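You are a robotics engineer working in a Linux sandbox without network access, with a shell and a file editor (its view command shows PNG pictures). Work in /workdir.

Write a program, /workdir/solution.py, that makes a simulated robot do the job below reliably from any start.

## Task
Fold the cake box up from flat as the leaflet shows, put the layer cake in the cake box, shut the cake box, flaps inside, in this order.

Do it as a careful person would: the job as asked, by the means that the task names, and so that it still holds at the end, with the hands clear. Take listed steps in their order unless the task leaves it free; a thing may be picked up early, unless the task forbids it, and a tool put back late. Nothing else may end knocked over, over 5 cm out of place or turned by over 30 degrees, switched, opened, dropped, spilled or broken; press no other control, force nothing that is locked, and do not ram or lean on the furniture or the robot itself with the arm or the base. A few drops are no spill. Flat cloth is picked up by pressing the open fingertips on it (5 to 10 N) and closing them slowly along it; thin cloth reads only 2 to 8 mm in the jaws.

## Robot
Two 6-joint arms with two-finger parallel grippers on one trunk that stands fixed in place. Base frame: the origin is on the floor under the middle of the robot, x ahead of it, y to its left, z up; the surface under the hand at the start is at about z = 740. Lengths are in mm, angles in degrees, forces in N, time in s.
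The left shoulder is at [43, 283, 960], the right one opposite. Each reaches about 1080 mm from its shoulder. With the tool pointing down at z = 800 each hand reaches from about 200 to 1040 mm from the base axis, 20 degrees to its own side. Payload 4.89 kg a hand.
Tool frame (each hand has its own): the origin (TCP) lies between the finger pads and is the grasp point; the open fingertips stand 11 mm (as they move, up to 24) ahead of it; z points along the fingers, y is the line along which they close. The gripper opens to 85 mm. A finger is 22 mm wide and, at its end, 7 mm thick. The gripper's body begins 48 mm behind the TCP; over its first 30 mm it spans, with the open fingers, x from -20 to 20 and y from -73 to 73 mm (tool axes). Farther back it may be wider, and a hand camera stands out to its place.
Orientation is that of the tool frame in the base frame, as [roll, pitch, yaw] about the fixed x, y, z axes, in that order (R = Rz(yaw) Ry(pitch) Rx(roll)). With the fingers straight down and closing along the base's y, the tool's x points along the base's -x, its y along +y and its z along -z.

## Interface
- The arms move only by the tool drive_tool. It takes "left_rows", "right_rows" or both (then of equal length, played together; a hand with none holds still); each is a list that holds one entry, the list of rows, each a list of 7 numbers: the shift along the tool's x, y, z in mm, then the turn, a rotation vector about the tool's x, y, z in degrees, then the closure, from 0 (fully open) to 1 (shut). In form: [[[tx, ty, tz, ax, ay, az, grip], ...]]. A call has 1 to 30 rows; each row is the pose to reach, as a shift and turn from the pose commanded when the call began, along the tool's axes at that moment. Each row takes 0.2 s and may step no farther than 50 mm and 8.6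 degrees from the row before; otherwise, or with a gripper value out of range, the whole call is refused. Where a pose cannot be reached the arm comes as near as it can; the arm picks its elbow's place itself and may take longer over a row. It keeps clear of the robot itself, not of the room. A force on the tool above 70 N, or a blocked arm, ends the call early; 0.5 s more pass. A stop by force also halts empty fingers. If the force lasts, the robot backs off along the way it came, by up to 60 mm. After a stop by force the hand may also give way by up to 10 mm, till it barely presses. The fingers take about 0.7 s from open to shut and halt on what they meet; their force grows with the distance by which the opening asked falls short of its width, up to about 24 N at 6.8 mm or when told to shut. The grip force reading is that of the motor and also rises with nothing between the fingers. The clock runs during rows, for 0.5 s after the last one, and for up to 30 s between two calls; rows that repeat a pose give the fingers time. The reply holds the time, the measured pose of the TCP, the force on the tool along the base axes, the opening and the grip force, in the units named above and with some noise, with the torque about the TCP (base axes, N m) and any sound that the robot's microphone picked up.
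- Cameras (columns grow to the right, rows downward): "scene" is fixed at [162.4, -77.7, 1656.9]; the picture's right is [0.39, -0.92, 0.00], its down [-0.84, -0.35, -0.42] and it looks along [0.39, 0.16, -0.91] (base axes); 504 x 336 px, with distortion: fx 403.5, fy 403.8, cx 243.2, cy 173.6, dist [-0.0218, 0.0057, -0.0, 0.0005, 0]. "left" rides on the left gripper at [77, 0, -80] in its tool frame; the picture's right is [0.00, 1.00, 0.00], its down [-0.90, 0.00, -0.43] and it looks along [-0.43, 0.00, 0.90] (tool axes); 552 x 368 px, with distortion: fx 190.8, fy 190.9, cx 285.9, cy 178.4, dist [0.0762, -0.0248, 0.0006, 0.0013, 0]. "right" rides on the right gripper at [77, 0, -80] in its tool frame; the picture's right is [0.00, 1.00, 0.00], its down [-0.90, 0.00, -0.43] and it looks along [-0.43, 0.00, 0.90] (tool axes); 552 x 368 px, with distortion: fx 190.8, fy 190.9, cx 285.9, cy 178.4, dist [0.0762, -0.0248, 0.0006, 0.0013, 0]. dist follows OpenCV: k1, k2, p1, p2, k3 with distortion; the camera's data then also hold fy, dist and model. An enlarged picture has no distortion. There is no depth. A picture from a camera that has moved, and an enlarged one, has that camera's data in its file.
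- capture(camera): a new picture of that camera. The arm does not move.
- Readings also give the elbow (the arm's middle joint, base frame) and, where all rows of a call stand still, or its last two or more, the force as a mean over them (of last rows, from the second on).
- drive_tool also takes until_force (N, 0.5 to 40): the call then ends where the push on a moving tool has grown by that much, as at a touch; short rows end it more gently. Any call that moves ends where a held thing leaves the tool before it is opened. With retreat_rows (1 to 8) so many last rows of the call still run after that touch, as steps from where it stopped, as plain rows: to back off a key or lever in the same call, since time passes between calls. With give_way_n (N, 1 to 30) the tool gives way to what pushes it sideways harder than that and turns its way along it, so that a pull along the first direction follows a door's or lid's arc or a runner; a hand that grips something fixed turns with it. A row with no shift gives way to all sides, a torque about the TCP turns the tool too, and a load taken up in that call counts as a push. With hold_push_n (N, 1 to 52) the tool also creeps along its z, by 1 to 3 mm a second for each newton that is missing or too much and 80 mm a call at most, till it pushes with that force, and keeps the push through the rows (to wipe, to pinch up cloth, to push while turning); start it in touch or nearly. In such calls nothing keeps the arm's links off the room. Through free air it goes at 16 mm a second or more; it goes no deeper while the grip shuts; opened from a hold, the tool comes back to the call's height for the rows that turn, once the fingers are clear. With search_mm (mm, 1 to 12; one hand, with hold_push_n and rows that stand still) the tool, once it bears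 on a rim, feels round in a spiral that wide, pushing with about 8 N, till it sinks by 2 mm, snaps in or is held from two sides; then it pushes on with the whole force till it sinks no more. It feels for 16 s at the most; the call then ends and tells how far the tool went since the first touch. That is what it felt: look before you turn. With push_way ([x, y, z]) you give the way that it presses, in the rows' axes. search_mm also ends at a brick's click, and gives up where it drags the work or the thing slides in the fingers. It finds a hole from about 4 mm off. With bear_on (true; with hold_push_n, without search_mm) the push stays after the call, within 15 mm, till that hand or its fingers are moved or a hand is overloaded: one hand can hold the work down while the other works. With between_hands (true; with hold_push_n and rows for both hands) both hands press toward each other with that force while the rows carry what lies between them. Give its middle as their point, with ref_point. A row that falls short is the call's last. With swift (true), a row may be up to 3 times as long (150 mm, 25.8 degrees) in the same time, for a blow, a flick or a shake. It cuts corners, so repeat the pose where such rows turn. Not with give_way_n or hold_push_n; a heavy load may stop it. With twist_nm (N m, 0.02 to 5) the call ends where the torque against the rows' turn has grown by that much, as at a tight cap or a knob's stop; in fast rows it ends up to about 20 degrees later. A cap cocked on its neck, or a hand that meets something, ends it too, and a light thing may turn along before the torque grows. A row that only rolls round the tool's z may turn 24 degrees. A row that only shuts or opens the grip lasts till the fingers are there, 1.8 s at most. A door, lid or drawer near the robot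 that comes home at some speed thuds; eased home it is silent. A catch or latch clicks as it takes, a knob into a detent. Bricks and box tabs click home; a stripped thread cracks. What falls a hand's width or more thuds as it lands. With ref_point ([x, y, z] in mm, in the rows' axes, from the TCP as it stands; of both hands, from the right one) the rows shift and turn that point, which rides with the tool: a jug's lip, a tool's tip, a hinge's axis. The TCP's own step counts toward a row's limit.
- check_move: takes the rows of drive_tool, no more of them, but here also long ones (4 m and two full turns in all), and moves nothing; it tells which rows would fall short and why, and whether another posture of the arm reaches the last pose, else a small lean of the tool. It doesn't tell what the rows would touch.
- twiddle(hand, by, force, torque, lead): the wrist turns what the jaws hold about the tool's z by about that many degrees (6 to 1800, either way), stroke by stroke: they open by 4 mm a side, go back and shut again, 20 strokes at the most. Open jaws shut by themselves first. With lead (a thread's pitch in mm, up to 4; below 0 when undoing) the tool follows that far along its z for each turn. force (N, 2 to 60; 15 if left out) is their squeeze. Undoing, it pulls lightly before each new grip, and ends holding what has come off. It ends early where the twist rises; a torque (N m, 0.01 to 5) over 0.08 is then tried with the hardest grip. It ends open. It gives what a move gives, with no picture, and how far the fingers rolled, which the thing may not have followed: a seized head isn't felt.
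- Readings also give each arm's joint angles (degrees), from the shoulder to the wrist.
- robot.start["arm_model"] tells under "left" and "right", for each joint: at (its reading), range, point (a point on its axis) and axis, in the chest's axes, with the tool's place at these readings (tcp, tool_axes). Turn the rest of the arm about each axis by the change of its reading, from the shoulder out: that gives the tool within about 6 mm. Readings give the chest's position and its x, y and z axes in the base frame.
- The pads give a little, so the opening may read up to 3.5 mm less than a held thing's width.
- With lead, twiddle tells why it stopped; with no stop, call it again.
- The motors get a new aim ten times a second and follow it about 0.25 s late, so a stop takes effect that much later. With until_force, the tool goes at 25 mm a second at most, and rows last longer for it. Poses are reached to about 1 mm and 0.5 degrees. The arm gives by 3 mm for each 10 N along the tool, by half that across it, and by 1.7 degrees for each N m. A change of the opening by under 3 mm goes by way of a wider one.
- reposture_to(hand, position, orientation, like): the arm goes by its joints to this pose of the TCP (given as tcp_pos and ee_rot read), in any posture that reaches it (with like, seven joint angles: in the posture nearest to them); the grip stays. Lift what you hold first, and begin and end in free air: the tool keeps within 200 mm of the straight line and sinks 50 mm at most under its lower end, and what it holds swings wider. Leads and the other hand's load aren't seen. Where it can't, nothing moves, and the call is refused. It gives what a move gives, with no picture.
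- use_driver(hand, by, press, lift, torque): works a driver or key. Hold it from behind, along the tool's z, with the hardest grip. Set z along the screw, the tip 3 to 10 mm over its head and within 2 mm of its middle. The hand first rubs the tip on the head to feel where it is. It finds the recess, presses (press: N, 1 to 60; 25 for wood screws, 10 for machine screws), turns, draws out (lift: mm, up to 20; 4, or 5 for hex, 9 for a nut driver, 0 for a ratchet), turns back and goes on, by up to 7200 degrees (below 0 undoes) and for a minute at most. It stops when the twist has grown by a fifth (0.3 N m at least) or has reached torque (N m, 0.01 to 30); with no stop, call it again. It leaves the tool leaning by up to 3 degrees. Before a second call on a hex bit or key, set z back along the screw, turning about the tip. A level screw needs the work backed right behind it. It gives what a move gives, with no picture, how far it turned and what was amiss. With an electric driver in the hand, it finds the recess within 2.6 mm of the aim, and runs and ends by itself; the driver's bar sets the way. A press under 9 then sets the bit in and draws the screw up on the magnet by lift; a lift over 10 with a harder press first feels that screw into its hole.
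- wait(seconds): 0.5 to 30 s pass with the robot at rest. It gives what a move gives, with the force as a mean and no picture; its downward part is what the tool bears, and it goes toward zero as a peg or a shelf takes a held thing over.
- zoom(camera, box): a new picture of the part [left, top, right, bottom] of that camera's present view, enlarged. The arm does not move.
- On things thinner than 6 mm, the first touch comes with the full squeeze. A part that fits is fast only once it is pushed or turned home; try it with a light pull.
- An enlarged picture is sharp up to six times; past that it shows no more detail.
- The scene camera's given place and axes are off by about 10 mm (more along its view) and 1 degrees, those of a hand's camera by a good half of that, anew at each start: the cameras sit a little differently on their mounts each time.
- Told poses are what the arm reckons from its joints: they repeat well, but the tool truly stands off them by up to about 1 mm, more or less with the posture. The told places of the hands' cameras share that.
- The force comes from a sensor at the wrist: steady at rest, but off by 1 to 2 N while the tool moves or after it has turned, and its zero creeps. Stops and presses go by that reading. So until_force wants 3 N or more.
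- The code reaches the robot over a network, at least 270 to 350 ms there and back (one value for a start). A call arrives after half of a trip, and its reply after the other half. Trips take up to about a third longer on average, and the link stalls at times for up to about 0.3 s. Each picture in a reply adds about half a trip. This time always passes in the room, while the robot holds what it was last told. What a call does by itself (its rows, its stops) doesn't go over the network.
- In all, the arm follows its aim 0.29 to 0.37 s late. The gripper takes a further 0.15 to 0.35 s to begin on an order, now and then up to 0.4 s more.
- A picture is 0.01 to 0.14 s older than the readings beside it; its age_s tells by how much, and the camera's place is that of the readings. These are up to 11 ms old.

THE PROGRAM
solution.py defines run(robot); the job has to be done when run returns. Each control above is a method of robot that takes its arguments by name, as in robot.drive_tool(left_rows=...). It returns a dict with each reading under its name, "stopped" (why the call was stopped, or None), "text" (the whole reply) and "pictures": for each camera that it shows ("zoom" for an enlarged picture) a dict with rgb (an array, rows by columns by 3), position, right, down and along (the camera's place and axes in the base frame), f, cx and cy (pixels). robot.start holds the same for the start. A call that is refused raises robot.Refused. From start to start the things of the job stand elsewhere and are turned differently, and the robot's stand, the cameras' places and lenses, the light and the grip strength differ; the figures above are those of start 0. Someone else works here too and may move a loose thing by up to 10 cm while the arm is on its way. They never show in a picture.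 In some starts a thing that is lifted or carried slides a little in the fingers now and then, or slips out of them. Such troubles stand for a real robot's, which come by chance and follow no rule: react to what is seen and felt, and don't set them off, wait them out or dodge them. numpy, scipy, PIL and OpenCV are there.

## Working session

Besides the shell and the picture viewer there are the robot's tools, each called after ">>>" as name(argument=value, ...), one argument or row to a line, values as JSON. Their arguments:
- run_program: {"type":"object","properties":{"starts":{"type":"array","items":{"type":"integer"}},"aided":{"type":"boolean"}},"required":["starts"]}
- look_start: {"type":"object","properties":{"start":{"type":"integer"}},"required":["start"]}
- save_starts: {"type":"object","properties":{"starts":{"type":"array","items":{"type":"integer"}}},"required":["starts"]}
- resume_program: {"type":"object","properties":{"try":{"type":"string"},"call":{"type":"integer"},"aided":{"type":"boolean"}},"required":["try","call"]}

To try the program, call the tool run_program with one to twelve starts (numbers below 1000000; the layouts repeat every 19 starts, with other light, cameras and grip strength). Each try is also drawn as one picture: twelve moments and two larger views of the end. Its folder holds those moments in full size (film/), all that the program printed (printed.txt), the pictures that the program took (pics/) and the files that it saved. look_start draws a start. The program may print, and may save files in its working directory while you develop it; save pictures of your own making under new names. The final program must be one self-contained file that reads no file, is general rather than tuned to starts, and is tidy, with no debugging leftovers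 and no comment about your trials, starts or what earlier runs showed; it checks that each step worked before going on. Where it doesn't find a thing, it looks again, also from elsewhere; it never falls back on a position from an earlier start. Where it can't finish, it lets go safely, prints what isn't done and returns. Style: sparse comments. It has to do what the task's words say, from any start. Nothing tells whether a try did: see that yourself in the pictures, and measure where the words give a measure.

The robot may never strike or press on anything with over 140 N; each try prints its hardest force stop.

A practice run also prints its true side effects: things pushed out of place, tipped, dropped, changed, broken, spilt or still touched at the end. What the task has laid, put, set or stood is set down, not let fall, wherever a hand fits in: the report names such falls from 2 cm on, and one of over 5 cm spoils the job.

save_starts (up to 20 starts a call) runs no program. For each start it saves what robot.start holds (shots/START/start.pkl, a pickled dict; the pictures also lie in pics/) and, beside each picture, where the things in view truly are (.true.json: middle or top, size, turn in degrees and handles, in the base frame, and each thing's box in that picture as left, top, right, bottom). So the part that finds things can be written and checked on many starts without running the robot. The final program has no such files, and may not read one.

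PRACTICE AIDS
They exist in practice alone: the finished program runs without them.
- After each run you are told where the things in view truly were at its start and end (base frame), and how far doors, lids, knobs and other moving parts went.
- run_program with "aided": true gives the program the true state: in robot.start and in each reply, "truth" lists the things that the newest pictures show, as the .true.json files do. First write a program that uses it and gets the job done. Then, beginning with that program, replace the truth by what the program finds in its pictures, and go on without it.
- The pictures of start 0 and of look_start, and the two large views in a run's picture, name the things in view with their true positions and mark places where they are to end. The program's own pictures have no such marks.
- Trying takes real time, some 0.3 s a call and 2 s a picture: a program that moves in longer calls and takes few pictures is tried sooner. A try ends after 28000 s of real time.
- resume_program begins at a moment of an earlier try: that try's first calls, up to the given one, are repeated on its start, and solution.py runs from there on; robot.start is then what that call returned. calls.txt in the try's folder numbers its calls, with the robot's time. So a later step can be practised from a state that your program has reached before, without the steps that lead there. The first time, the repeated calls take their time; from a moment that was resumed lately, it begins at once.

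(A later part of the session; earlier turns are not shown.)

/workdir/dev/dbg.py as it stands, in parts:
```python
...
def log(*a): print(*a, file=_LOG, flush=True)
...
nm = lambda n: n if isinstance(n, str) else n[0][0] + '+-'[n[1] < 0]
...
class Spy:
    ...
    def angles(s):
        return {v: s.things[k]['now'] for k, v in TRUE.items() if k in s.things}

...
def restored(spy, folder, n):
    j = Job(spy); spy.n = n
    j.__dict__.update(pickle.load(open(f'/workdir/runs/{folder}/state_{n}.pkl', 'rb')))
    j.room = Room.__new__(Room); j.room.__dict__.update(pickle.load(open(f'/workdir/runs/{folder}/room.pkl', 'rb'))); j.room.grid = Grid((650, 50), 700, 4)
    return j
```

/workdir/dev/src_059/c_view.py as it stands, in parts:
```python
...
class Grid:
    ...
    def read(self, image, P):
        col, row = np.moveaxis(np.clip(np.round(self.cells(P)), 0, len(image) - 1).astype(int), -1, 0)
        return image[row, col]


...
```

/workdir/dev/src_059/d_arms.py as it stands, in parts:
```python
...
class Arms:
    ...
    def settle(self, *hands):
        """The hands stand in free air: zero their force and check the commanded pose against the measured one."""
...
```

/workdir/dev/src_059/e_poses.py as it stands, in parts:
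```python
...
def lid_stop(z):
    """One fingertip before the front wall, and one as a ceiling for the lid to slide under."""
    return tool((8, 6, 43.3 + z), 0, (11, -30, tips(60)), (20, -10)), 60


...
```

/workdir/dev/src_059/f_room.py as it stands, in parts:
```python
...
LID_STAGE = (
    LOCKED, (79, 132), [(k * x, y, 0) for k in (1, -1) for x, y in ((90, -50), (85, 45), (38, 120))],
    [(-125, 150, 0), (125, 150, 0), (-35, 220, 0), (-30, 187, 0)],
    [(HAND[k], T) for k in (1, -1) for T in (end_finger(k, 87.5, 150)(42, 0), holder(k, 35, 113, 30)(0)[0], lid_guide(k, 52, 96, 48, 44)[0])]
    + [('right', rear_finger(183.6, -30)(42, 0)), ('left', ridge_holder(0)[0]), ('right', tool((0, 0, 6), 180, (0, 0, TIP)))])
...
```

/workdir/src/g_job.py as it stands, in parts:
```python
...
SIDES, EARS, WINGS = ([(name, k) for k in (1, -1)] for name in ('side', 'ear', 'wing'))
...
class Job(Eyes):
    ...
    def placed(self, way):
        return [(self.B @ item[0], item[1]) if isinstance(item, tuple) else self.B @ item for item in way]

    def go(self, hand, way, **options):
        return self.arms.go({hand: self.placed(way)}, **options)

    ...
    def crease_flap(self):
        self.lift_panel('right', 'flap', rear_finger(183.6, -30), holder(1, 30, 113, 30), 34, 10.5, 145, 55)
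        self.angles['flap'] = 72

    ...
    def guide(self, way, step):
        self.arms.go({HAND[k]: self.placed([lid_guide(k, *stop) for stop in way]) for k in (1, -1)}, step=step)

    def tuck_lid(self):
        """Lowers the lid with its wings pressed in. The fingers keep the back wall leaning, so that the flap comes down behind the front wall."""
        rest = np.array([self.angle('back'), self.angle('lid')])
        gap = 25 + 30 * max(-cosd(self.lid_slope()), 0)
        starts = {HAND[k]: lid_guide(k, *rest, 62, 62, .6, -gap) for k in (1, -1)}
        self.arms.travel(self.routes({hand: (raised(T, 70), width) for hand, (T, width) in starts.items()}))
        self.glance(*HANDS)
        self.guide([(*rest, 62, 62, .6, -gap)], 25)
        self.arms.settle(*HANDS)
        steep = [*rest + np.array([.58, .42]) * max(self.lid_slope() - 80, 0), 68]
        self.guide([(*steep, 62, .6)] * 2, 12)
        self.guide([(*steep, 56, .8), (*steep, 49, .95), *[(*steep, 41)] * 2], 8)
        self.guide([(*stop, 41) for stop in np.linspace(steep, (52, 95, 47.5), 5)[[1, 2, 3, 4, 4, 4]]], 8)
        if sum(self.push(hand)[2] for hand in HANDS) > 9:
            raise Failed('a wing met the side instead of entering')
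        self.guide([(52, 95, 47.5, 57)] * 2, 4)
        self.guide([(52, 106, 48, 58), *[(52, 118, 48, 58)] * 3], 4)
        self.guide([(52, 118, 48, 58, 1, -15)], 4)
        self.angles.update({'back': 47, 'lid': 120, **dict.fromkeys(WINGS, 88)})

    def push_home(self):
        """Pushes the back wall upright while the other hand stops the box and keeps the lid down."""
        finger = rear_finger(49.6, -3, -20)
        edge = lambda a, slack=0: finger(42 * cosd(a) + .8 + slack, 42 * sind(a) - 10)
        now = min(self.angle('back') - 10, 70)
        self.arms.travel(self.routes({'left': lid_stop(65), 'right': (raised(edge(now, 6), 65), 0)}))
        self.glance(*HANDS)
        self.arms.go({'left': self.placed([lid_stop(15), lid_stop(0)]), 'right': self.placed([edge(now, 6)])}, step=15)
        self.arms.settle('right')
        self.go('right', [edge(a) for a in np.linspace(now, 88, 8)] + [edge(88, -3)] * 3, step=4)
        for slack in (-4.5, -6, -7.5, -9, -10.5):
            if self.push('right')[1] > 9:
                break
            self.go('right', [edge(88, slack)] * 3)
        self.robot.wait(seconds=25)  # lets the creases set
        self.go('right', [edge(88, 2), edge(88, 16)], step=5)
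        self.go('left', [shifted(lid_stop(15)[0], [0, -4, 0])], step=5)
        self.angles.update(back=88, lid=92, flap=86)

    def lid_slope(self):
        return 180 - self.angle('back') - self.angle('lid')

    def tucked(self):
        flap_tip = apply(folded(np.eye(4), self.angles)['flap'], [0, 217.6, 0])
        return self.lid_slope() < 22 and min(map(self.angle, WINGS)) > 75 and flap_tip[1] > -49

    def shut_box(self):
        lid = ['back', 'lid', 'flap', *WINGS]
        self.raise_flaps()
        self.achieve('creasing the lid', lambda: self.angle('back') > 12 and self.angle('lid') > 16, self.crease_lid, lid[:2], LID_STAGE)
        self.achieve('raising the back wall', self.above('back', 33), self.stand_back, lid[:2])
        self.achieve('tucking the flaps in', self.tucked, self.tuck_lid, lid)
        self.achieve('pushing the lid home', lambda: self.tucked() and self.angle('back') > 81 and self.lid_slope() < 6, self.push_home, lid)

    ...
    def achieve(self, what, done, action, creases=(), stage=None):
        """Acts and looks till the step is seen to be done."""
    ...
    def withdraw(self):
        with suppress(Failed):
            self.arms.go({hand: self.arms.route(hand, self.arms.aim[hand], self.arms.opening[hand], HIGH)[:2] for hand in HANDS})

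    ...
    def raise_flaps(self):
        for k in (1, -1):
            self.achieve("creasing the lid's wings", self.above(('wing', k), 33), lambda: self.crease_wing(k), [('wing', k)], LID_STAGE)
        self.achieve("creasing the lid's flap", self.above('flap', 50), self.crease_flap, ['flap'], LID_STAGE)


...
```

```bash
cd /workdir; python3 - <<'E'
s=open('src/g_job.py').read()
s=s.replace("""34, 10.5, 145, 55)
        self.angles['flap'] = 72""","""34, 10.5, 158, 62)
        self.angles['flap'] = 80""")
s=s.replace("""        self.guide([(52, 106, 48, 58), *[(52, 118, 48, 58)] * 3], 4)
        self.guide([(52, 118, 48, 58, 1, -15)], 4)
        self.angles.update({'back': 47, 'lid': 120, **dict.fromkeys(WINGS, 88)})
""","""        self.guide([(62, 96, 48, 58), *[(74, 93, 48, 58)] * 3], 4)
        self.guide([(74, 93, 48, 58, 1, -15)], 4)
        self.angles.update({'back': 64, 'lid': 101, **dict.fromkeys(WINGS, 88)})
""")
s=s.replace("""        self.arms.go({'left': self.placed([lid_stop(15), lid_stop(0)]), 'right': self.placed([edge(now, 6)])}, step=15)
        self.arms.settle('right')
        self.go('right', [edge(a) for a in np.linspace(now, 88, 8)] + [edge(88, -3)] * 3, step=4)
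""","""        self.arms.go({'left': self.placed([lid_stop(20), lid_stop(8)]), 'right': self.placed([edge(now, 6)])}, step=15)
        self.arms.settle('right')
        rise = np.linspace(now, 88, 8)
        self.arms.go({'left': self.placed([lid_stop(np.interp(a, [66, 85], [8, 0])) for a in rise]),
                      'right': self.placed([*map(edge, rise), *[edge(88, -3)] * 3])}, step=4)
""")
open('src/g_job.py','w').write(s)
E
cat > dev/r.py <<'E'
def fine(spy): 
    a = spy.angles(); return ' '.join(f'{nm(n)}={a[n]:.1f}' for n in ('back', 'lid', 'flap', *WINGS, *SIDES))
def resume(spy):
    j = restored(spy, '058_start52', 186)
    j.raise_flaps()
    j.achieve('putting the cake in', j.cake_is_in, j.put_cake, stage=LID_STAGE)
    j.shut_box()
    j.withdraw()
    log(fine(spy))
E
dev/build.sh dbg.py r.py
```

```text
(no output)
```

>>> resume_program(
  try="058_start52",
  call=184,
  aided=true,
)

```text
start 52: the program ran to its end; ended at 563 s after 105 calls; force stops 0; side effects: none; picture: runs/062_start52/film.png
truly, at the start (base frame, mm): cake box middle [496.0, 174.0, 741.0], turned 7.0 degrees; layer cake middle [481.0, -179.0, 767.0], turned -3.0 degrees; cake box inside top [496.0, 175.0, 742.0], turned 7.0 degrees; cake box right lid wing middle [581.0, 325.0, 741.0], turned to 0.0 degrees (shut 90.0, open 0.0); box leaflet middle [765.0, 216.0, 873.0], turned -98.0 degrees; cake box lid middle [480.0, 310.0, 741.0], turned to 0.0 degrees (shut 90.0, open 0.0); cake box lid flap middle [472.0, 373.0, 741.0], turned to 0.0 degrees (shut 90.0, open 0.0); cake box back wall middle [488.0, 244.0, 741.0], turned to 0.0 degrees (shut 90.0, open 0.0); cake box right side middle [607.0, 187.0, 741.0], turned to -0.0 degrees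 (shut 90.0, open 0.0); cake board middle [481.0, -179.0, 746.0], turned -7.0 degrees; cake box left lid wing middle [377.0, 301.0, 741.0], turned to 0.0 degrees (shut 90.0, open 0.0); cake box right front ear middle [616.0, 114.0, 741.0], turned to -0.0 degrees (shut 90.0, open 0.0); cake box front wall middle [505.0, 104.0, 741.0], turned to -0.0 degrees (shut 90.0, open 0.0); cake box left side middle [385.0, 160.0, 741.0], turned to -0.0 degrees (shut 90.0, open 0.0); cake box wall top middle [508.0, 80.0, 741.0], turned to -0.0 degrees (shut 90.0, open 0.0); cake box inner wall middle [510.0, 58.0, 741.0], turned to -0.0 degrees (shut 90.0, open 0.0)
truly, at the end (base frame, mm): cake box inside top [446.0, 81.0, 742.0], turned 93.0 degrees; cake box lid middle [444.0, 81.0, 784.0], turned to 87.8 degrees (shut 90.0, open 0.0); cake box left lid wing middle [451.0, -7.0, 769.0], turned to 87.2 degrees (shut 90.0, open 0.0); cake box right lid wing middle [443.0, 169.0, 769.0], turned to 87.2 degrees (shut 90.0, open 0.0); cake box left side middle [451.0, -10.0, 762.0], turned to 88.9 degrees (shut 90.0, open 0.0); cake box right side middle [443.0, 172.0, 762.0], turned to 88.9 degrees (shut 90.0, open 0.0); cake box wall top middle [494.0, 83.0, 783.0], turned to 85.3 degrees (shut 90.0, open 0.0); cake box back wall middle [398.0, 79.0, 762.0], turned to 91.1 degrees (shut 90.0, open 0.0); cake box inner wall middle [491.0, 83.0, 763.0], turned to 93.7 degrees (shut 90.0, open 0.0); cake box front wall middle [497.0, 83.0, 762.0], turned to 89.3 degrees (shut 90.0, open 0.0); cake board middle [481.0, -179.0, 746.0], turned -7.0 degrees; box leaflet middle [765.0, 216.0, 873.0], turned -98.0 degrees
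truly, parts that move: cake box right lid wing turns from 90 (shut) to 0 (open) degrees: 0 at the start, 0 to 100.1 on the way, 87.2 at the end; cake box lid turns from 90 (shut) to 0 (open) degrees: 0 at the start, 0 to 114.7 on the way, 87.8 at the end; cake box lid flap turns from 90 (shut) to 0 (open) degrees: 0 at the start, -7.1 to 158.9 on the way, 92.5 at the end; cake box back wall turns from 90 (shut) to 0 (open) degrees: 0 at the start, -0.2 to 91.2 on the way, 91.1 at the end; cake box right side turns from 90 (shut) to 0 (open) degrees: -0 at the start, -0 to 89 on the way, 88.9 at the end; cake box left lid wing turns from 90 (shut) to 0 (open) degrees: 0 at the start, 0 to 102 on the way, 87.2 at the end; cake box right front ear turns from 90 (shut) to 0 (open) degrees: -0 at the start, -0 to 90.1 on the way, 89.5 at the end; cake box front wall turns from 90 (shut) to 0 (open) degrees: -0 at the start, -0 to 90 on the way, 89.3 at the end
```

```bash
cd /workdir; cat runs/062_start52/log.txt | grep -v glance | sed -n '/crease_lid/,$p' | tail -n +7 | cut -c1-170
```

```text
    go r[-0.5 1.2 1.1] err[0.9 1.0 -0.1] back=64 lid=37 w+=43 w-=44 flap=84
    go r[-0.6 0.1 0.7] err[0.9 1.0 -0.1] back=72 lid=70 w+=43 w-=44 flap=84
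    go r[0.5 0.7 1.0] err[-0.1 1.0 -0.1] back=73 lid=87 w+=25 w-=25 flap=84
    go r[0.1 -0.4 -0.7] err[-0.1 1.0 -0.1] back=32 lid=41 w+=33 w-=34 flap=84
  look #243 t431 [453.5 76.6 92.1] err[-0.4 0.5 0.1] sh1.00 ridge=92/86 inner=87/93 w+=35/33 w-=35/34 flap=83/84 back=34/32 lid=38/41
tuck_lid [] #243
    guide [33.7 38.1 62.0 62.0 0.6 -34.4] l[-0.0 -0.6 2.0] r[3.7 -0.9 -1.5] err[-0.4 0.5 0.1] back=32 lid=41 w+=33 w-=34 flap=84
    guide [50.0 50.0 68.0 62.0 0.6] l[-0.1 1.4 -0.9] r[-0.1 0.1 -0.1] err[-0.4 0.5 0.1] back=50 lid=50 w+=35 w-=36 flap=84
    guide [50.0 50.0 68.0 41.0] l[1.7 2.2 -1.2] r[-2.0 -0.2 -0.9] err[-0.4 0.5 -0.9] back=48 lid=54 w+=97 w-=101 flap=84
    guide [52.0 95.0 47.5 41.0] l[0.5 1.2 1.7] r[-1.9 -0.8 -0.9] err[-0.4 0.5 0.1] back=43 lid=101 w+=97 w-=102 flap=84
    guide [52.0 95.0 47.5 57.0] l[-0.2 1.3 0.4] r[-0.4 -0.1 -0.2] err[-3.4 0.6 0.1] back=44 lid=100 w+=87 w-=87 flap=84
    guide [74.0 93.0 48.0 58.0] l[-0.3 1.1 0.1] r[-0.2 -0.1 0.1] err[-4.4 0.6 0.1] back=65 lid=100 w+=87 w-=87 flap=84
    guide [74.0 93.0 48.0 58.0 1.0 -15.0] l[-0.9 0.6 -1.8] r[-0.3 0.1 -0.3] err[-4.4 0.6 0.1] back=57 lid=94 w+=87 w-=87 flap=84
  look #257 t457 [453.6 80.7 91.9] err[-0.2 0.4 -0.1] sh0.97 ridge=92/86 inner=87/93 w+=88/87 w-=88/87 flap=82/84 back=56/57 lid=94/94
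tuck_lid [] #257
    guide [55.9 93.7 62.0 62.0 0.6 -25.0] l[1.1 0.8 1.1] r[3.6 -1.1 -1.3] err[-0.2 0.4 -0.1] back=57 lid=94 w+=87 w-=87 flap=84
    guide [55.9 93.7 68.0 62.0 0.6] l[-1.1 0.1 0.7] r[-0.3 0.5 -0.3] err[-0.2 0.4 -0.1] back=57 lid=94 w+=87 w-=87 flap=84
    guide [55.9 93.7 68.0 41.0] l[1.7 -1.1 -1.3] r[-2.4 0.2 0.9] err[-1.2 0.4 -0.1] back=56 lid=94 w+=100 w-=99 flap=84
    guide [52.0 95.0 47.5 41.0] l[1.0 -1.1 1.9] r[-2.2 0.3 -0.2] err[-0.6 -8.6 -0.1] back=35 lid=115 w+=98 w-=98 flap=84
    guide [52.0 95.0 47.5 57.0] l[-1.6 0.6 0.3] r[-0.3 -0.2 -0.4] err[-0.6 -9.6 -0.1] back=39 lid=110 w+=87 w-=87 flap=84
    guide [74.0 93.0 48.0 58.0] l[-1.1 -0.1 0.4] r[-0.4 0.5 0.0] err[-0.6 -9.6 -0.1] back=60 lid=107 w+=87 w-=87 flap=84
    guide [74.0 93.0 48.0 58.0 1.0 -15.0] l[-0.6 0.4 -1.1] r[-0.3 0.0 -0.4] err[-0.6 -9.6 -0.1] back=56 lid=106 w+=87 w-=87 flap=84
  look #271 t481 [443.7 81.3 92.0] err[0.3 0.3 0.0] sh0.97 ridge=92/86 inner=87/94 w+=88/87 w-=88/87 flap=83/84 back=56/56 lid=105/106
push_home [] #271
    go right tip[-2.7 58.9 32.4] l[-1.5 -1.8 1.0] r[-0.8 1.8 -0.6] err[0.4 4.3 0.0] back=88 lid=91 w+=87 w-=87 flap=88
    go right tip[-2.7 56.8 32.4] l[-0.8 -1.9 1.1] r[-1.0 2.3 -0.2] err[0.4 4.3 0.0] back=90 lid=89 w+=87 w-=87 flap=92
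    go right tip[-3.2 56.1 32.7] l[-1.4 -2.9 0.8] r[0.3 4.1 -0.3] err[0.4 4.3 0.0] back=91 lid=88 w+=87 w-=87 flap=92
    go right tip[-3.2 55.2 32.6] l[-1.0 -4.8 0.3] r[-0.2 5.8 0.3] err[0.5 5.3 0.0] back=91 lid=88 w+=87 w-=87 flap=92
    go right tip[-2.7 54.5 32.4] l[-0.4 -6.3 -0.1] r[-0.9 7.2 0.6] err[-0.5 6.3 0.0] back=91 lid=88 w+=87 w-=87 flap=92
    go right tip[-2.9 78.5 31.9] l[-1.3 -1.4 0.4] r[-0.0 -0.3 -0.9] err[0.4 3.3 0.0] back=91 lid=88 w+=87 w-=87 flap=92
    go left tip[-3.4 -26.8 51.5] l[-1.3 -0.3 -0.5] r[-0.2 -0.2 -0.6] err[0.5 3.3 -1.0] back=91 lid=88 w+=87 w-=87 flap=92
  look #288 t538 [445.6 81.3 92.5] err[0.3 1.4 -0.5] sh0.96 ridge=92/85 inner=87/94 w+=88/87 w-=88/87 flap=86/92 back=91/91 lid=92/88
back=91.1 lid=87.8 flap=92.5 w+=87.2 w-=87.2 s+=88.9 s-=88.9
before wait s+=89 s-=89 e+=90 front=89 ridge=85 inner=94 back=91 lid=88 w+=87 w-=87 flap=92
end #291 t562 s+=89 s-=89 e+=90 front=89 ridge=85 inner=94 back=91 lid=88 w+=87 w-=87 flap=92
```

```bash
cd /workdir; python3 - <<'E'
s=open('src/g_job.py').read()
s=s.replace("""        self.guide([(62, 96, 48, 58), *[(74, 93, 48, 58)] * 3], 4)
        self.guide([(74, 93, 48, 58, 1, -15)], 4)
        self.angles.update({'back': 64, 'lid': 101, **dict.fromkeys(WINGS, 88)})
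""","""        self.guide([(59, 98, 48, 58), *[(67, 101, 48, 58)] * 3], 4)
        self.guide([(67, 101, 48, 58, 1, -15)], 4)
        self.angles.update({'back': 55, 'lid': 104, **dict.fromkeys(WINGS, 88)})
""")
s=s.replace("self.lid_slope() < 22 and","self.lid_slope() < 30 and")
open('src/g_job.py','w').write(s)
E
dev/build.sh dbg.py; python3 dev/fake.py 19 2>&1 | tail -3
```

```text
before wait 
end #250 t437 
 10.343711614608765
```

>>> run_program(
  starts=[1145,1151,1155,34,52,39,42,44,48,35,36,33],
  aided=true,
)

```text
start 1145: the program ran to its end; ended at 535 s after 277 calls; force stops 0; side effects: none; picture: runs/063_start1145/film.png
truly, at the start (base frame, mm): cake box middle [430.0, 112.0, 741.0], turned -49.0 degrees; layer cake middle [423.0, -150.0, 767.0], turned -45.0 degrees; cake box inside top [431.0, 113.0, 742.0], turned -49.0 degrees; cake board middle [423.0, -150.0, 746.0], turned -49.0 degrees; cake box right front ear middle [447.0, -21.0, 741.0], turned to -0.0 degrees (shut 90.0, open 0.0); cake box right side middle [503.0, 28.0, 741.0], turned to -0.0 degrees (shut 90.0, open 0.0); cake box lid flap middle [581.0, 244.0, 741.0], turned to 0.0 degrees (shut 90.0, open 0.0); box leaflet middle [774.0, 17.0, 873.0], turned -100.0 degrees; cake box left lid wing middle [468.0, 282.0, 741.0], turned to 0.0 degrees (shut 90.0, open 0.0); cake box lid middle [533.0, 203.0, 741.0], turned to 0.0 degrees (shut 90.0, open 0.0); cake box right lid wing middle [603.0, 127.0, 741.0], turned to 0.0 degrees (shut 90.0, open 0.0); cake box front wall middle [376.0, 66.0, 741.0], turned to -0.0 degrees (shut 90.0, open 0.0); cake box wall top middle [359.0, 50.0, 741.0], turned to -0.0 degrees (shut 90.0, open 0.0); cake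 box inner wall middle [342.0, 35.0, 741.0], turned to -0.0 degrees (shut 90.0, open 0.0); cake box back wall middle [483.0, 159.0, 741.0], turned to 0.0 degrees (shut 90.0, open 0.0); cake box left side middle [356.0, 197.0, 741.0], turned to -0.0 degrees (shut 90.0, open 0.0)
truly, at the end (base frame, mm): cake box inside top [552.0, 275.0, 742.0], turned 94.0 degrees; cake box lid middle [551.0, 275.0, 784.0], turned to 86.9 degrees (shut 90.0, open 0.0); cake box right lid wing middle [547.0, 363.0, 769.0], turned to 87.4 degrees (shut 90.0, open 0.0); cake box left lid wing middle [561.0, 187.0, 769.0], turned to 87.4 degrees (shut 90.0, open 0.0); cake box right side middle [546.0, 366.0, 762.0], turned to 89.5 degrees (shut 90.0, open 0.0); cake box left side middle [560.0, 184.0, 762.0], turned to 89.5 degrees (shut 90.0, open 0.0); cake box wall top middle [601.0, 279.0, 783.0], turned to 93.7 degrees (shut 90.0, open 0.0); cake box back wall middle [504.0, 272.0, 762.0], turned to 91.4 degrees (shut 90.0, open 0.0); cake box front wall middle [603.0, 279.0, 762.0], turned to 89.3 degrees (shut 90.0, open 0.0); box leaflet middle [774.0, 17.0, 873.0], turned -100.0 degrees
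truly, parts that move: cake box right front ear turns from 90 (shut) to 0 (open) degrees: -0 at the start, -42.8 to 142.7 on the way, 89.6 at the end; cake box right side turns from 90 (shut) to 0 (open) degrees: -0 at the start, -0 to 155 on the way, 89.5 at the end; cake box lid flap turns from 90 (shut) to 0 (open) degrees: 0 at the start, 0 to 154.2 on the way, 93.3 at the end; cake box left lid wing turns from 90 (shut) to 0 (open) degrees: 0 at the start, 0 to 103.2 on the way, 87.4 at the end; cake box lid turns from 90 (shut) to 0 (open) degrees: 0 at the start, 0 to 96.6 on the way, 86.9 at the end; cake box right lid wing turns from 90 (shut) to 0 (open) degrees: 0 at the start, 0 to 97.2 on the way, 87.4 at the end; cake box front wall turns from 90 (shut) to 0 (open) degrees: -0 at the start, -0.1 to 90.6 on the way, 89.3 at the end; cake box wall top turns from 90 (shut) to 0 (open) degrees: -0 at the start, -0 to 95.9 on the way, 93.7 at the end
The box is folded up and shut, with the cake in it.

start 1151: the program ran to its end; ended at 531 s after 277 calls; force stops 0; side effects: none; picture: runs/063_start1151/film.png
truly, at the start (base frame, mm): cake box middle [410.0, 248.0, 741.0], turned -153.0 degrees; layer cake middle [470.0, -252.0, 767.0], turned -147.0 degrees; cake box inside top [411.0, 247.0, 742.0], turned -153.0 degrees; cake box left front ear middle [475.0, 366.0, 741.0], turned to -0.0 degrees (shut 90.0, open 0.0); cake box left side middle [510.0, 300.0, 741.0], turned to -0.0 degrees (shut 90.0, open 0.0); box leaflet middle [716.0, 193.0, 873.0], turned -96.0 degrees; cake box inner wall middle [356.0, 352.0, 741.0], turned to -0.0 degrees (shut 90.0, open 0.0); cake box wall top middle [367.0, 332.0, 741.0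], turned to -0.0 degrees (shut 90.0, open 0.0); cake box front wall middle [377.0, 311.0, 741.0], turned to -0.0 degrees (shut 90.0, open 0.0); cake box lid flap middle [503.0, 70.0, 741.0], turned to 0.0 degrees (shut 90.0, open 0.0); cake board middle [470.0, -252.0, 746.0], turned -151.0 degrees; cake box left lid wing middle [566.0, 171.0, 741.0], turned to 0.0 degrees (shut 90.0, open 0.0); cake box back wall middle [443.0, 186.0, 741.0], turned to 0.0 degrees (shut 90.0, open 0.0); cake box lid middle [474.0, 126.0, 741.0], turned to 0.0 degrees (shut 90.0, open 0.0); cake box right lid wing middle [384.0, 76.0, 741.0], turned to 0.0 degrees (shut 90.0, open 0.0); cake box right front ear middle [277.0, 263.0, 741.0], turned to -0.0 degrees (shut 90.0, open 0.0)
truly, at the end (base frame, mm): cake box inside top [435.0, 83.0, 742.0], turned 109.0 degrees; cake box lid middle [433.0, 83.0, 783.0], turned to 88.3 degrees (shut 90.0, open 0.0); cake box left lid wing middle [464.0, 0.0, 768.0], turned to 87.3 degrees (shut 90.0, open 0.0); cake box right lid wing middle [408.0, 167.0, 768.0], turned to 87.3 degrees (shut 90.0, open 0.0); cake box left side middle [465.0, -3.0, 762.0], turned to 88.9 degrees (shut 90.0, open 0.0); cake box right side middle [407.0, 170.0, 762.0], turned to 88.9 degrees (shut 90.0, open 0.0); cake box wall top middle [481.0, 99.0, 783.0], turned to 85.6 degrees (shut 90.0, open 0.0); cake box back wall middle [389.0, 68.0, 762.0], turned to 91.1 degrees (shut 90.0, open 0.0); cake box inner wall middle [478.0, 98.0, 763.0], turned to 93.4 degrees (shut 90.0, open 0.0); cake box front wall middle [483.0, 99.0, 762.0], turned to 89.3 degrees (shut 90.0, open 0.0); cake board middle [470.0, -252.0, 746.0], turned -151.0 degrees; box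 leaflet middle [716.0, 193.0, 873.0], turned -96.0 degrees
truly, parts that move: cake box left front ear turns from 90 (shut) to 0 (open) degrees: -0 at the start, -46.5 to 142.1 on the way, 89.5 at the end; cake box left side turns from 90 (shut) to 0 (open) degrees: -0 at the start, -0 to 155.9 on the way, 88.9 at the end; cake box inner wall turns from 90 (shut) to 0 (open) degrees: -0 at the start, -0 to 148.5 on the way, 93.4 at the end; cake box wall top turns from 90 (shut) to 0 (open) degrees: -0 at the start, -0 to 87.7 on the way, 85.6 at the end; cake box front wall turns from 90 (shut) to 0 (open) degrees: -0 at the start, -0.1 to 90.6 on the way, 89.3 at the end; cake box lid flap turns from 90 (shut) to 0 (open) degrees: 0 at the start, -0.1 to 153.9 on the way, 92.1 at the end; cake box left lid wing turns from 90 (shut) to 0 (open) degrees: 0 at the start, 0 to 101.3 on the way, 87.3 at the end; cake box back wall turns from 90 (shut) to 0 (open) degrees: 0 at the start, -0.7 to 91.4 on the way, 91.1 at the end
The box is folded up and shut, with the cake in it.

start 1155: the program ran to its end; ended at 550 s after 278 calls; force stops 0; side effects: none; picture: runs/063_start1155/film.png
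truly, at the start (base frame, mm): cake box middle [801.0, 126.0, 741.0], turned -23.0 degrees; layer cake middle [673.0, -141.0, 767.0], turned -156.0 degrees; cake box inside top [802.0, 127.0, 742.0], turned -23.0 degrees; cake board middle [673.0, -141.0, 746.0], turned -160.0 degrees; cake box left lid wing middle [760.0, 295.0, 741.0], turned to 0.0 degrees (shut 90.0, open 0.0); cake box left side middle [698.0, 169.0, 741.0], turned to -0.0 degrees (shut 90.0, open 0.0); cake box lid middle [854.0, 253.0, 741.0], turned to 0.0 degrees (shut 90.0, open 0.0); cake box lid flap middle [878.0, 311.0, 741.0], turned to 0.0 degrees (shut 90.0, open 0.0); cake box back wall middle [828.0, 191.0, 741.0], turned to 0.0 degrees (shut 90.0, open 0.0); cake box left front ear middle [670.0, 100.0, 741.0], turned to -0.0 degrees (shut 90.0, open 0.0); cake box inner wall middle [756.0, 18.0, 741.0], turned to -0.0 degrees (shut 90.0, open 0.0); cake box wall top middle [765.0, 39.0, 741.0], turned to -0.0 degrees (shut 90.0, open 0.0); cake box front wall middle [774.0, 60.0, 741.0], turned to -0.0 degrees (shut 90.0, open 0.0); cake box right lid wing middle [950.0, 216.0, 741.0], turned to 0.0 degrees (shut 90.0, open 0.0)
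truly, at the end (base frame, mm): cake box inside top [720.0, 121.0, 742.0], turned 111.0 degrees; cake box lid middle [718.0, 120.0, 784.0], turned to 87.3 degrees (shut 90.0, open 0.0); cake box right lid wing middle [690.0, 204.0, 769.0], turned to 87.2 degrees (shut 90.0, open 0.0); cake box left lid wing middle [752.0, 39.0, 769.0], turned to 87.2 degrees (shut 90.0, open 0.0); cake box right side middle [689.0, 207.0, 762.0], turned to 88.9 degrees (shut 90.0, open 0.0); cake box left side middle [753.0, 36.0, 762.0], turned to 88.9 degrees (shut 90.0, open 0.0); cake box wall top middle [765.0, 138.0, 783.0], turned to 85.6 degrees (shut 90.0, open 0.0); cake box back wall middle [675.0, 104.0, 762.0], turned to 91.3 degrees (shut 90.0, open 0.0); cake box front wall middle [768.0, 139.0, 762.0], turned to 89.3 degrees (shut 90.0, open 0.0); cake board middle [673.0, -141.0, 746.0], turned -160.0 degrees
truly, parts that move: cake box left lid wing turns from 90 (shut) to 0 (open) degrees: 0 at the start, -0.1 to 102.5 on the way, 87.2 at the end; cake box left side turns from 90 (shut) to 0 (open) degrees: -0 at the start, -0 to 153.7 on the way, 88.9 at the end; cake box lid turns from 90 (shut) to 0 (open) degrees: 0 at the start, 0 to 98.3 on the way, 87.3 at the end; cake box lid flap turns from 90 (shut) to 0 (open) degrees: 0 at the start, 0 to 155.7 on the way, 93.1 at the end; cake box back wall turns from 90 (shut) to 0 (open) degrees: 0 at the start, -1.4 to 92.1 on the way, 91.3 at the end; cake box left front ear turns from 90 (shut) to 0 (open) degrees: -0 at the start, -38.2 to 142.5 on the way, 89.5 at the end; cake box inner wall turns from 90 (shut) to 0 (open) degrees: -0 at the start, -0 to 147.3 on the way, 93.3 at the end; cake box wall top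 turns from 90 (shut) to 0 (open) degrees: -0 at the start, -0 to 87.7 on the way, 85.6 at the end
The box is folded up and shut, with the cake in it.

start 34: the program ran to its end; ended at 592 s after 315 calls; force stops 0; side effects: none; picture: runs/063_start34/film.png
truly, at the start (base frame, mm): cake box middle [801.0, 126.0, 741.0], turned -23.0 degrees; layer cake middle [673.0, -142.0, 767.0], turned -156.0 degrees; cake box inside top [802.0, 127.0, 742.0], turned -23.0 degrees; cake board middle [673.0, -142.0, 746.0], turned -160.0 degrees; cake box left side middle [698.0, 169.0, 741.0], turned to -0.0 degrees (shut 90.0, open 0.0); cake box left lid wing middle [760.0, 295.0, 741.0], turned to 0.0 degrees (shut 90.0, open 0.0); cake box left front ear middle [670.0, 100.0, 741.0], turned to -0.0 degrees (shut 90.0, open 0.0); cake box inner wall middle [756.0, 17.0, 741.0], turned to -0.0 degrees (shut 90.0, open 0.0); cake box wall top middle [765.0, 39.0, 741.0], turned to -0.0 degrees (shut 90.0, open 0.0); cake box back wall middle [828.0, 191.0, 741.0], turned to 0.0 degrees (shut 90.0, open 0.0); cake box lid middle [854.0, 253.0, 741.0], turned to 0.0 degrees (shut 90.0, open 0.0); cake box front wall middle [774.0, 60.0, 741.0], turned to -0.0 degrees (shut 90.0, open 0.0); cake box right front ear middle [876.0, 14.0, 741.0], turned to -0.0 degrees (shut 90.0, open 0.0); cake box lid flap middle [878.0, 311.0, 741.0], turned to 0.0 degrees (shut 90.0, open 0.0); cake box right side middle [905.0, 82.0, 741.0], turned to -0.0 degrees (shut 90.0, open 0.0)
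truly, at the end (base frame, mm): cake box inside top [709.0, 122.0, 742.0], turned 108.0 degrees; cake box lid middle [708.0, 121.0, 784.0], turned to 87.5 degrees (shut 90.0, open 0.0); cake box right lid wing middle [683.0, 206.0, 769.0], turned to 87.2 degrees (shut 90.0, open 0.0); cake box left lid wing middle [738.0, 39.0, 769.0], turned to 87.2 degrees (shut 90.0, open 0.0); cake box right side middle [682.0, 209.0, 762.0], turned to 88.9 degrees (shut 90.0, open 0.0); cake box left side middle [739.0, 35.0, 762.0], turned to 88.9 degrees (shut 90.0, open 0.0); cake box wall top middle [756.0, 137.0, 783.0], turned to 85.4 degrees (shut 90.0, open 0.0); cake box back wall middle [664.0, 107.0, 762.0], turned to 91.3 degrees (shut 90.0, open 0.0); cake box front wall middle [758.0, 138.0, 762.0], turned to 89.3 degrees (shut 90.0, open 0.0); cake board middle [673.0, -142.0, 746.0], turned -160.0 degrees
truly, parts that move: cake box left side turns from 90 (shut) to 0 (open) degrees: -0 at the start, -0 to 154.1 on the way, 88.9 at the end; cake box left lid wing turns from 90 (shut) to 0 (open) degrees: 0 at the start, -0.1 to 103.3 on the way, 87.2 at the end; cake box left front ear turns from 90 (shut) to 0 (open) degrees: -0 at the start, -40 to 144.9 on the way, 89.5 at the end; cake box inner wall turns from 90 (shut) to 0 (open) degrees: -0 at the start, -0 to 148.3 on the way, 93.6 at the end; cake box wall top turns from 90 (shut) to 0 (open) degrees: -0 at the start, -0 to 87.5 on the way, 85.4 at the end; cake box back wall turns from 90 (shut) to 0 (open) degrees: 0 at the start, -0.6 to 91.5 on the way, 91.3 at the end; cake box lid turns from 90 (shut) to 0 (open) degrees: 0 at the start, 0 to 110.4 on the way, 87.5 at the end; cake box front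 wall turns from 90 (shut) to 0 (open) degrees: -0 at the start, -0.1 to 90.9 on the way, 89.3 at the end
The box is folded up and shut, with the cake in it.

start 52: the program ran to its end; ended at 666 s after 344 calls; force stops 0; side effects: none; picture: runs/063_start52/film.png
truly, at the start (base frame, mm): cake box middle [496.0, 174.0, 741.0], turned 7.0 degrees; layer cake middle [481.0, -179.0, 767.0], turned -3.0 degrees; cake box inside top [496.0, 175.0, 742.0], turned 7.0 degrees; cake box right lid wing middle [581.0, 325.0, 741.0], turned to 0.0 degrees (shut 90.0, open 0.0); box leaflet middle [765.0, 216.0, 873.0], turned -98.0 degrees; cake box lid middle [480.0, 310.0, 741.0], turned to 0.0 degrees (shut 90.0, open 0.0); cake box lid flap middle [472.0, 373.0, 741.0], turned to 0.0 degrees (shut 90.0, open 0.0); cake box back wall middle [488.0, 244.0, 741.0], turned to 0.0 degrees (shut 90.0, open 0.0); cake box right side middle [607.0, 187.0, 741.0], turned to -0.0 degrees (shut 90.0, open 0.0); cake board middle [481.0, -179.0, 746.0], turned -7.0 degrees; cake box left lid wing middle [377.0, 301.0, 741.0], turned to 0.0 degrees (shut 90.0, open 0.0); cake box right front ear middle [616.0, 114.0, 741.0], turned to -0.0 degrees (shut 90.0, open 0.0); cake box front wall middle [505.0, 104.0, 741.0], turned to -0.0 degrees (shut 90.0, open 0.0); cake box left side middle [385.0, 160.0, 741.0], turned to -0.0 degrees (shut 90.0, open 0.0); cake box wall top middle [508.0, 80.0, 741.0], turned to -0.0 degrees (shut 90.0, open 0.0); cake box inner wall middle [510.0, 58.0, 741.0], turned to -0.0 degrees (shut 90.0, open 0.0)
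truly, at the end (base frame, mm): cake box inside top [452.0, 81.0, 742.0], turned 97.0 degrees; cake box lid middle [449.0, 80.0, 786.0], turned to 87.8 degrees (shut 90.0, open 0.0); cake box left lid wing middle [462.0, -7.0, 771.0], turned to 87.2 degrees (shut 90.0, open 0.0); cake box right lid wing middle [442.0, 168.0, 771.0], turned to 87.2 degrees (shut 90.0, open 0.0); cake box left side middle [464.0, -10.0, 762.0], turned to 89.0 degrees (shut 90.0, open 0.0); cake box right side middle [443.0, 172.0, 762.0], turned to 89.0 degrees (shut 90.0, open 0.0); cake box wall top middle [501.0, 86.0, 783.0], turned to 86.8 degrees (shut 90.0, open 0.0); cake box back wall middle [404.0, 75.0, 762.0], turned to 88.4 degrees (shut 90.0, open 0.0); cake box inner wall middle [498.0, 86.0, 763.0], turned to 92.2 degrees (shut 90.0, open 0.0); cake box front wall middle [503.0, 87.0, 762.0], turned to 89.3 degrees (shut 90.0, open 0.0); cake board middle [481.0, -179.0, 746.0], turned -7.0 degrees; box leaflet middle [765.0, 216.0, 873.0], turned -98.0 degrees
truly, parts that move: cake box right lid wing turns from 90 (shut) to 0 (open) degrees: 0 at the start, -0.1 to 99.1 on the way, 87.2 at the end; cake box lid turns from 90 (shut) to 0 (open) degrees: 0 at the start, -1.9 to 111.9 on the way, 87.8 at the end; cake box lid flap turns from 90 (shut) to 0 (open) degrees: 0 at the start, -4.5 to 157.2 on the way, 91.5 at the end; cake box back wall turns from 90 (shut) to 0 (open) degrees: 0 at the start, -0.5 to 91.2 on the way, 88.4 at the end; cake box right side turns from 90 (shut) to 0 (open) degrees: -0 at the start, -0 to 155.6 on the way, 89 at the end; cake box left lid wing turns from 90 (shut) to 0 (open) degrees: 0 at the start, 0 to 101.1 on the way,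 87.2 at the end; cake box right front ear turns from 90 (shut) to 0 (open) degrees: -0 at the start, -45 to 142.1 on the way, 89.5 at the end; cake box front wall turns from 90 (shut) to 0 (open) degrees: -0 at the start, -0 to 90.6 on the way, 89.3 at the end
The box is folded up and shut, with the cake in it.

start 39: the program ran to its end; ended at 558 s after 287 calls; force stops 0; side effects: none; picture: runs/063_start39/film.png
truly, at the start (base frame, mm): cake box middle [358.0, 244.0, 741.0], turned -68.0 degrees; layer cake middle [419.0, -29.0, 767.0], turned 81.0 degrees; cake box inside top [359.0, 244.0, 742.0], turned -68.0 degrees; cake board middle [419.0, -29.0, 746.0], turned 77.0 degrees; cake box right lid wing middle [527.0, 203.0, 741.0], turned to 0.0 degrees (shut 90.0, open 0.0); cake box right side middle [400.0, 140.0, 741.0], turned to -0.0 degrees (shut 90.0, open 0.0); cake box left lid wing middle [448.0, 392.0, 741.0], turned to 0.0 degrees (shut 90.0, open 0.0); box leaflet middle [719.0, 265.0, 873.0], turned -78.0 degrees; cake box right front ear middle [332.0, 112.0, 741.0], turned to -0.0 degrees (shut 90.0, open 0.0); cake box left side middle [315.0, 348.0, 741.0], turned to -0.0 degrees (shut 90.0, open 0.0); cake box lid middle [485.0, 296.0, 741.0], turned to 0.0 degrees (shut 90.0, open 0.0); cake box lid flap middle [543.0, 321.0, 741.0], turned to 0.0 degrees (shut 90.0, open 0.0); cake box back wall middle [423.0, 271.0, 741.0], turned to 0.0 degrees (shut 90.0, open 0.0); cake box left front ear middle [247.0, 319.0, 741.0], turned to -0.0 degrees (shut 90.0, open 0.0); cake box front wall middle [292.0, 217.0, 741.0], turned to -0.0 degrees (shut 90.0, open 0.0); cake box wall top middle [271.0, 208.0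, 741.0], turned to -0.0 degrees (shut 90.0, open 0.0)
truly, at the end (base frame, mm): cake box inside top [481.0, 174.0, 742.0], turned 82.0 degrees; cake box lid middle [480.0, 174.0, 784.0], turned to 87.6 degrees (shut 90.0, open 0.0); cake box left lid wing middle [470.0, 87.0, 769.0], turned to 87.3 degrees (shut 90.0, open 0.0); cake box right lid wing middle [496.0, 261.0, 769.0], turned to 87.3 degrees (shut 90.0, open 0.0); cake box left side middle [469.0, 84.0, 762.0], turned to 89.1 degrees (shut 90.0, open 0.0); cake box right side middle [496.0, 264.0, 762.0], turned to 89.2 degrees (shut 90.0, open 0.0); cake box wall top middle [530.0, 167.0, 783.0], turned to 89.5 degrees (shut 90.0, open 0.0); cake box back wall middle [434.0, 181.0, 762.0], turned to 91.3 degrees (shut 90.0, open 0.0); cake box front wall middle [532.0, 167.0, 762.0], turned to 89.3 degrees (shut 90.0, open 0.0); cake board middle [419.0, -29.0, 746.0], turned 77.0 degrees; box leaflet middle [719.0, 265.0, 873.0], turned -78.0 degrees
truly, parts that move: cake box right lid wing turns from 90 (shut) to 0 (open) degrees: 0 at the start, 0 to 96.7 on the way, 87.3 at the end; cake box right side turns from 90 (shut) to 0 (open) degrees: -0 at the start, -0.1 to 155.9 on the way, 89.2 at the end; cake box left lid wing turns from 90 (shut) to 0 (open) degrees: 0 at the start, 0 to 101.8 on the way, 87.3 at the end; cake box right front ear turns from 90 (shut) to 0 (open) degrees: -0 at the start, -45.6 to 141.2 on the way, 89.5 at the end; cake box left side turns from 90 (shut) to 0 (open) degrees: -0 at the start, -0 to 155.8 on the way, 89.1 at the end; cake box lid turns from 90 (shut) to 0 (open) degrees: 0 at the start, 0 to 94.8 on the way, 87.6 at the end; cake box lid flap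 turns from 90 (shut) to 0 (open) degrees: 0 at the start, 0 to 154 on the way, 92.7 at the end; cake box back wall turns from 90 (shut) to 0 (open) degrees: 0 at the start, -0.2 to 92.1 on the way, 91.3 at the end
The box is folded up and shut, with the cake in it.

start 42: the program ran to its end; ended at 548 s after 275 calls; force stops 0; side effects: none; picture: runs/063_start42/film.png
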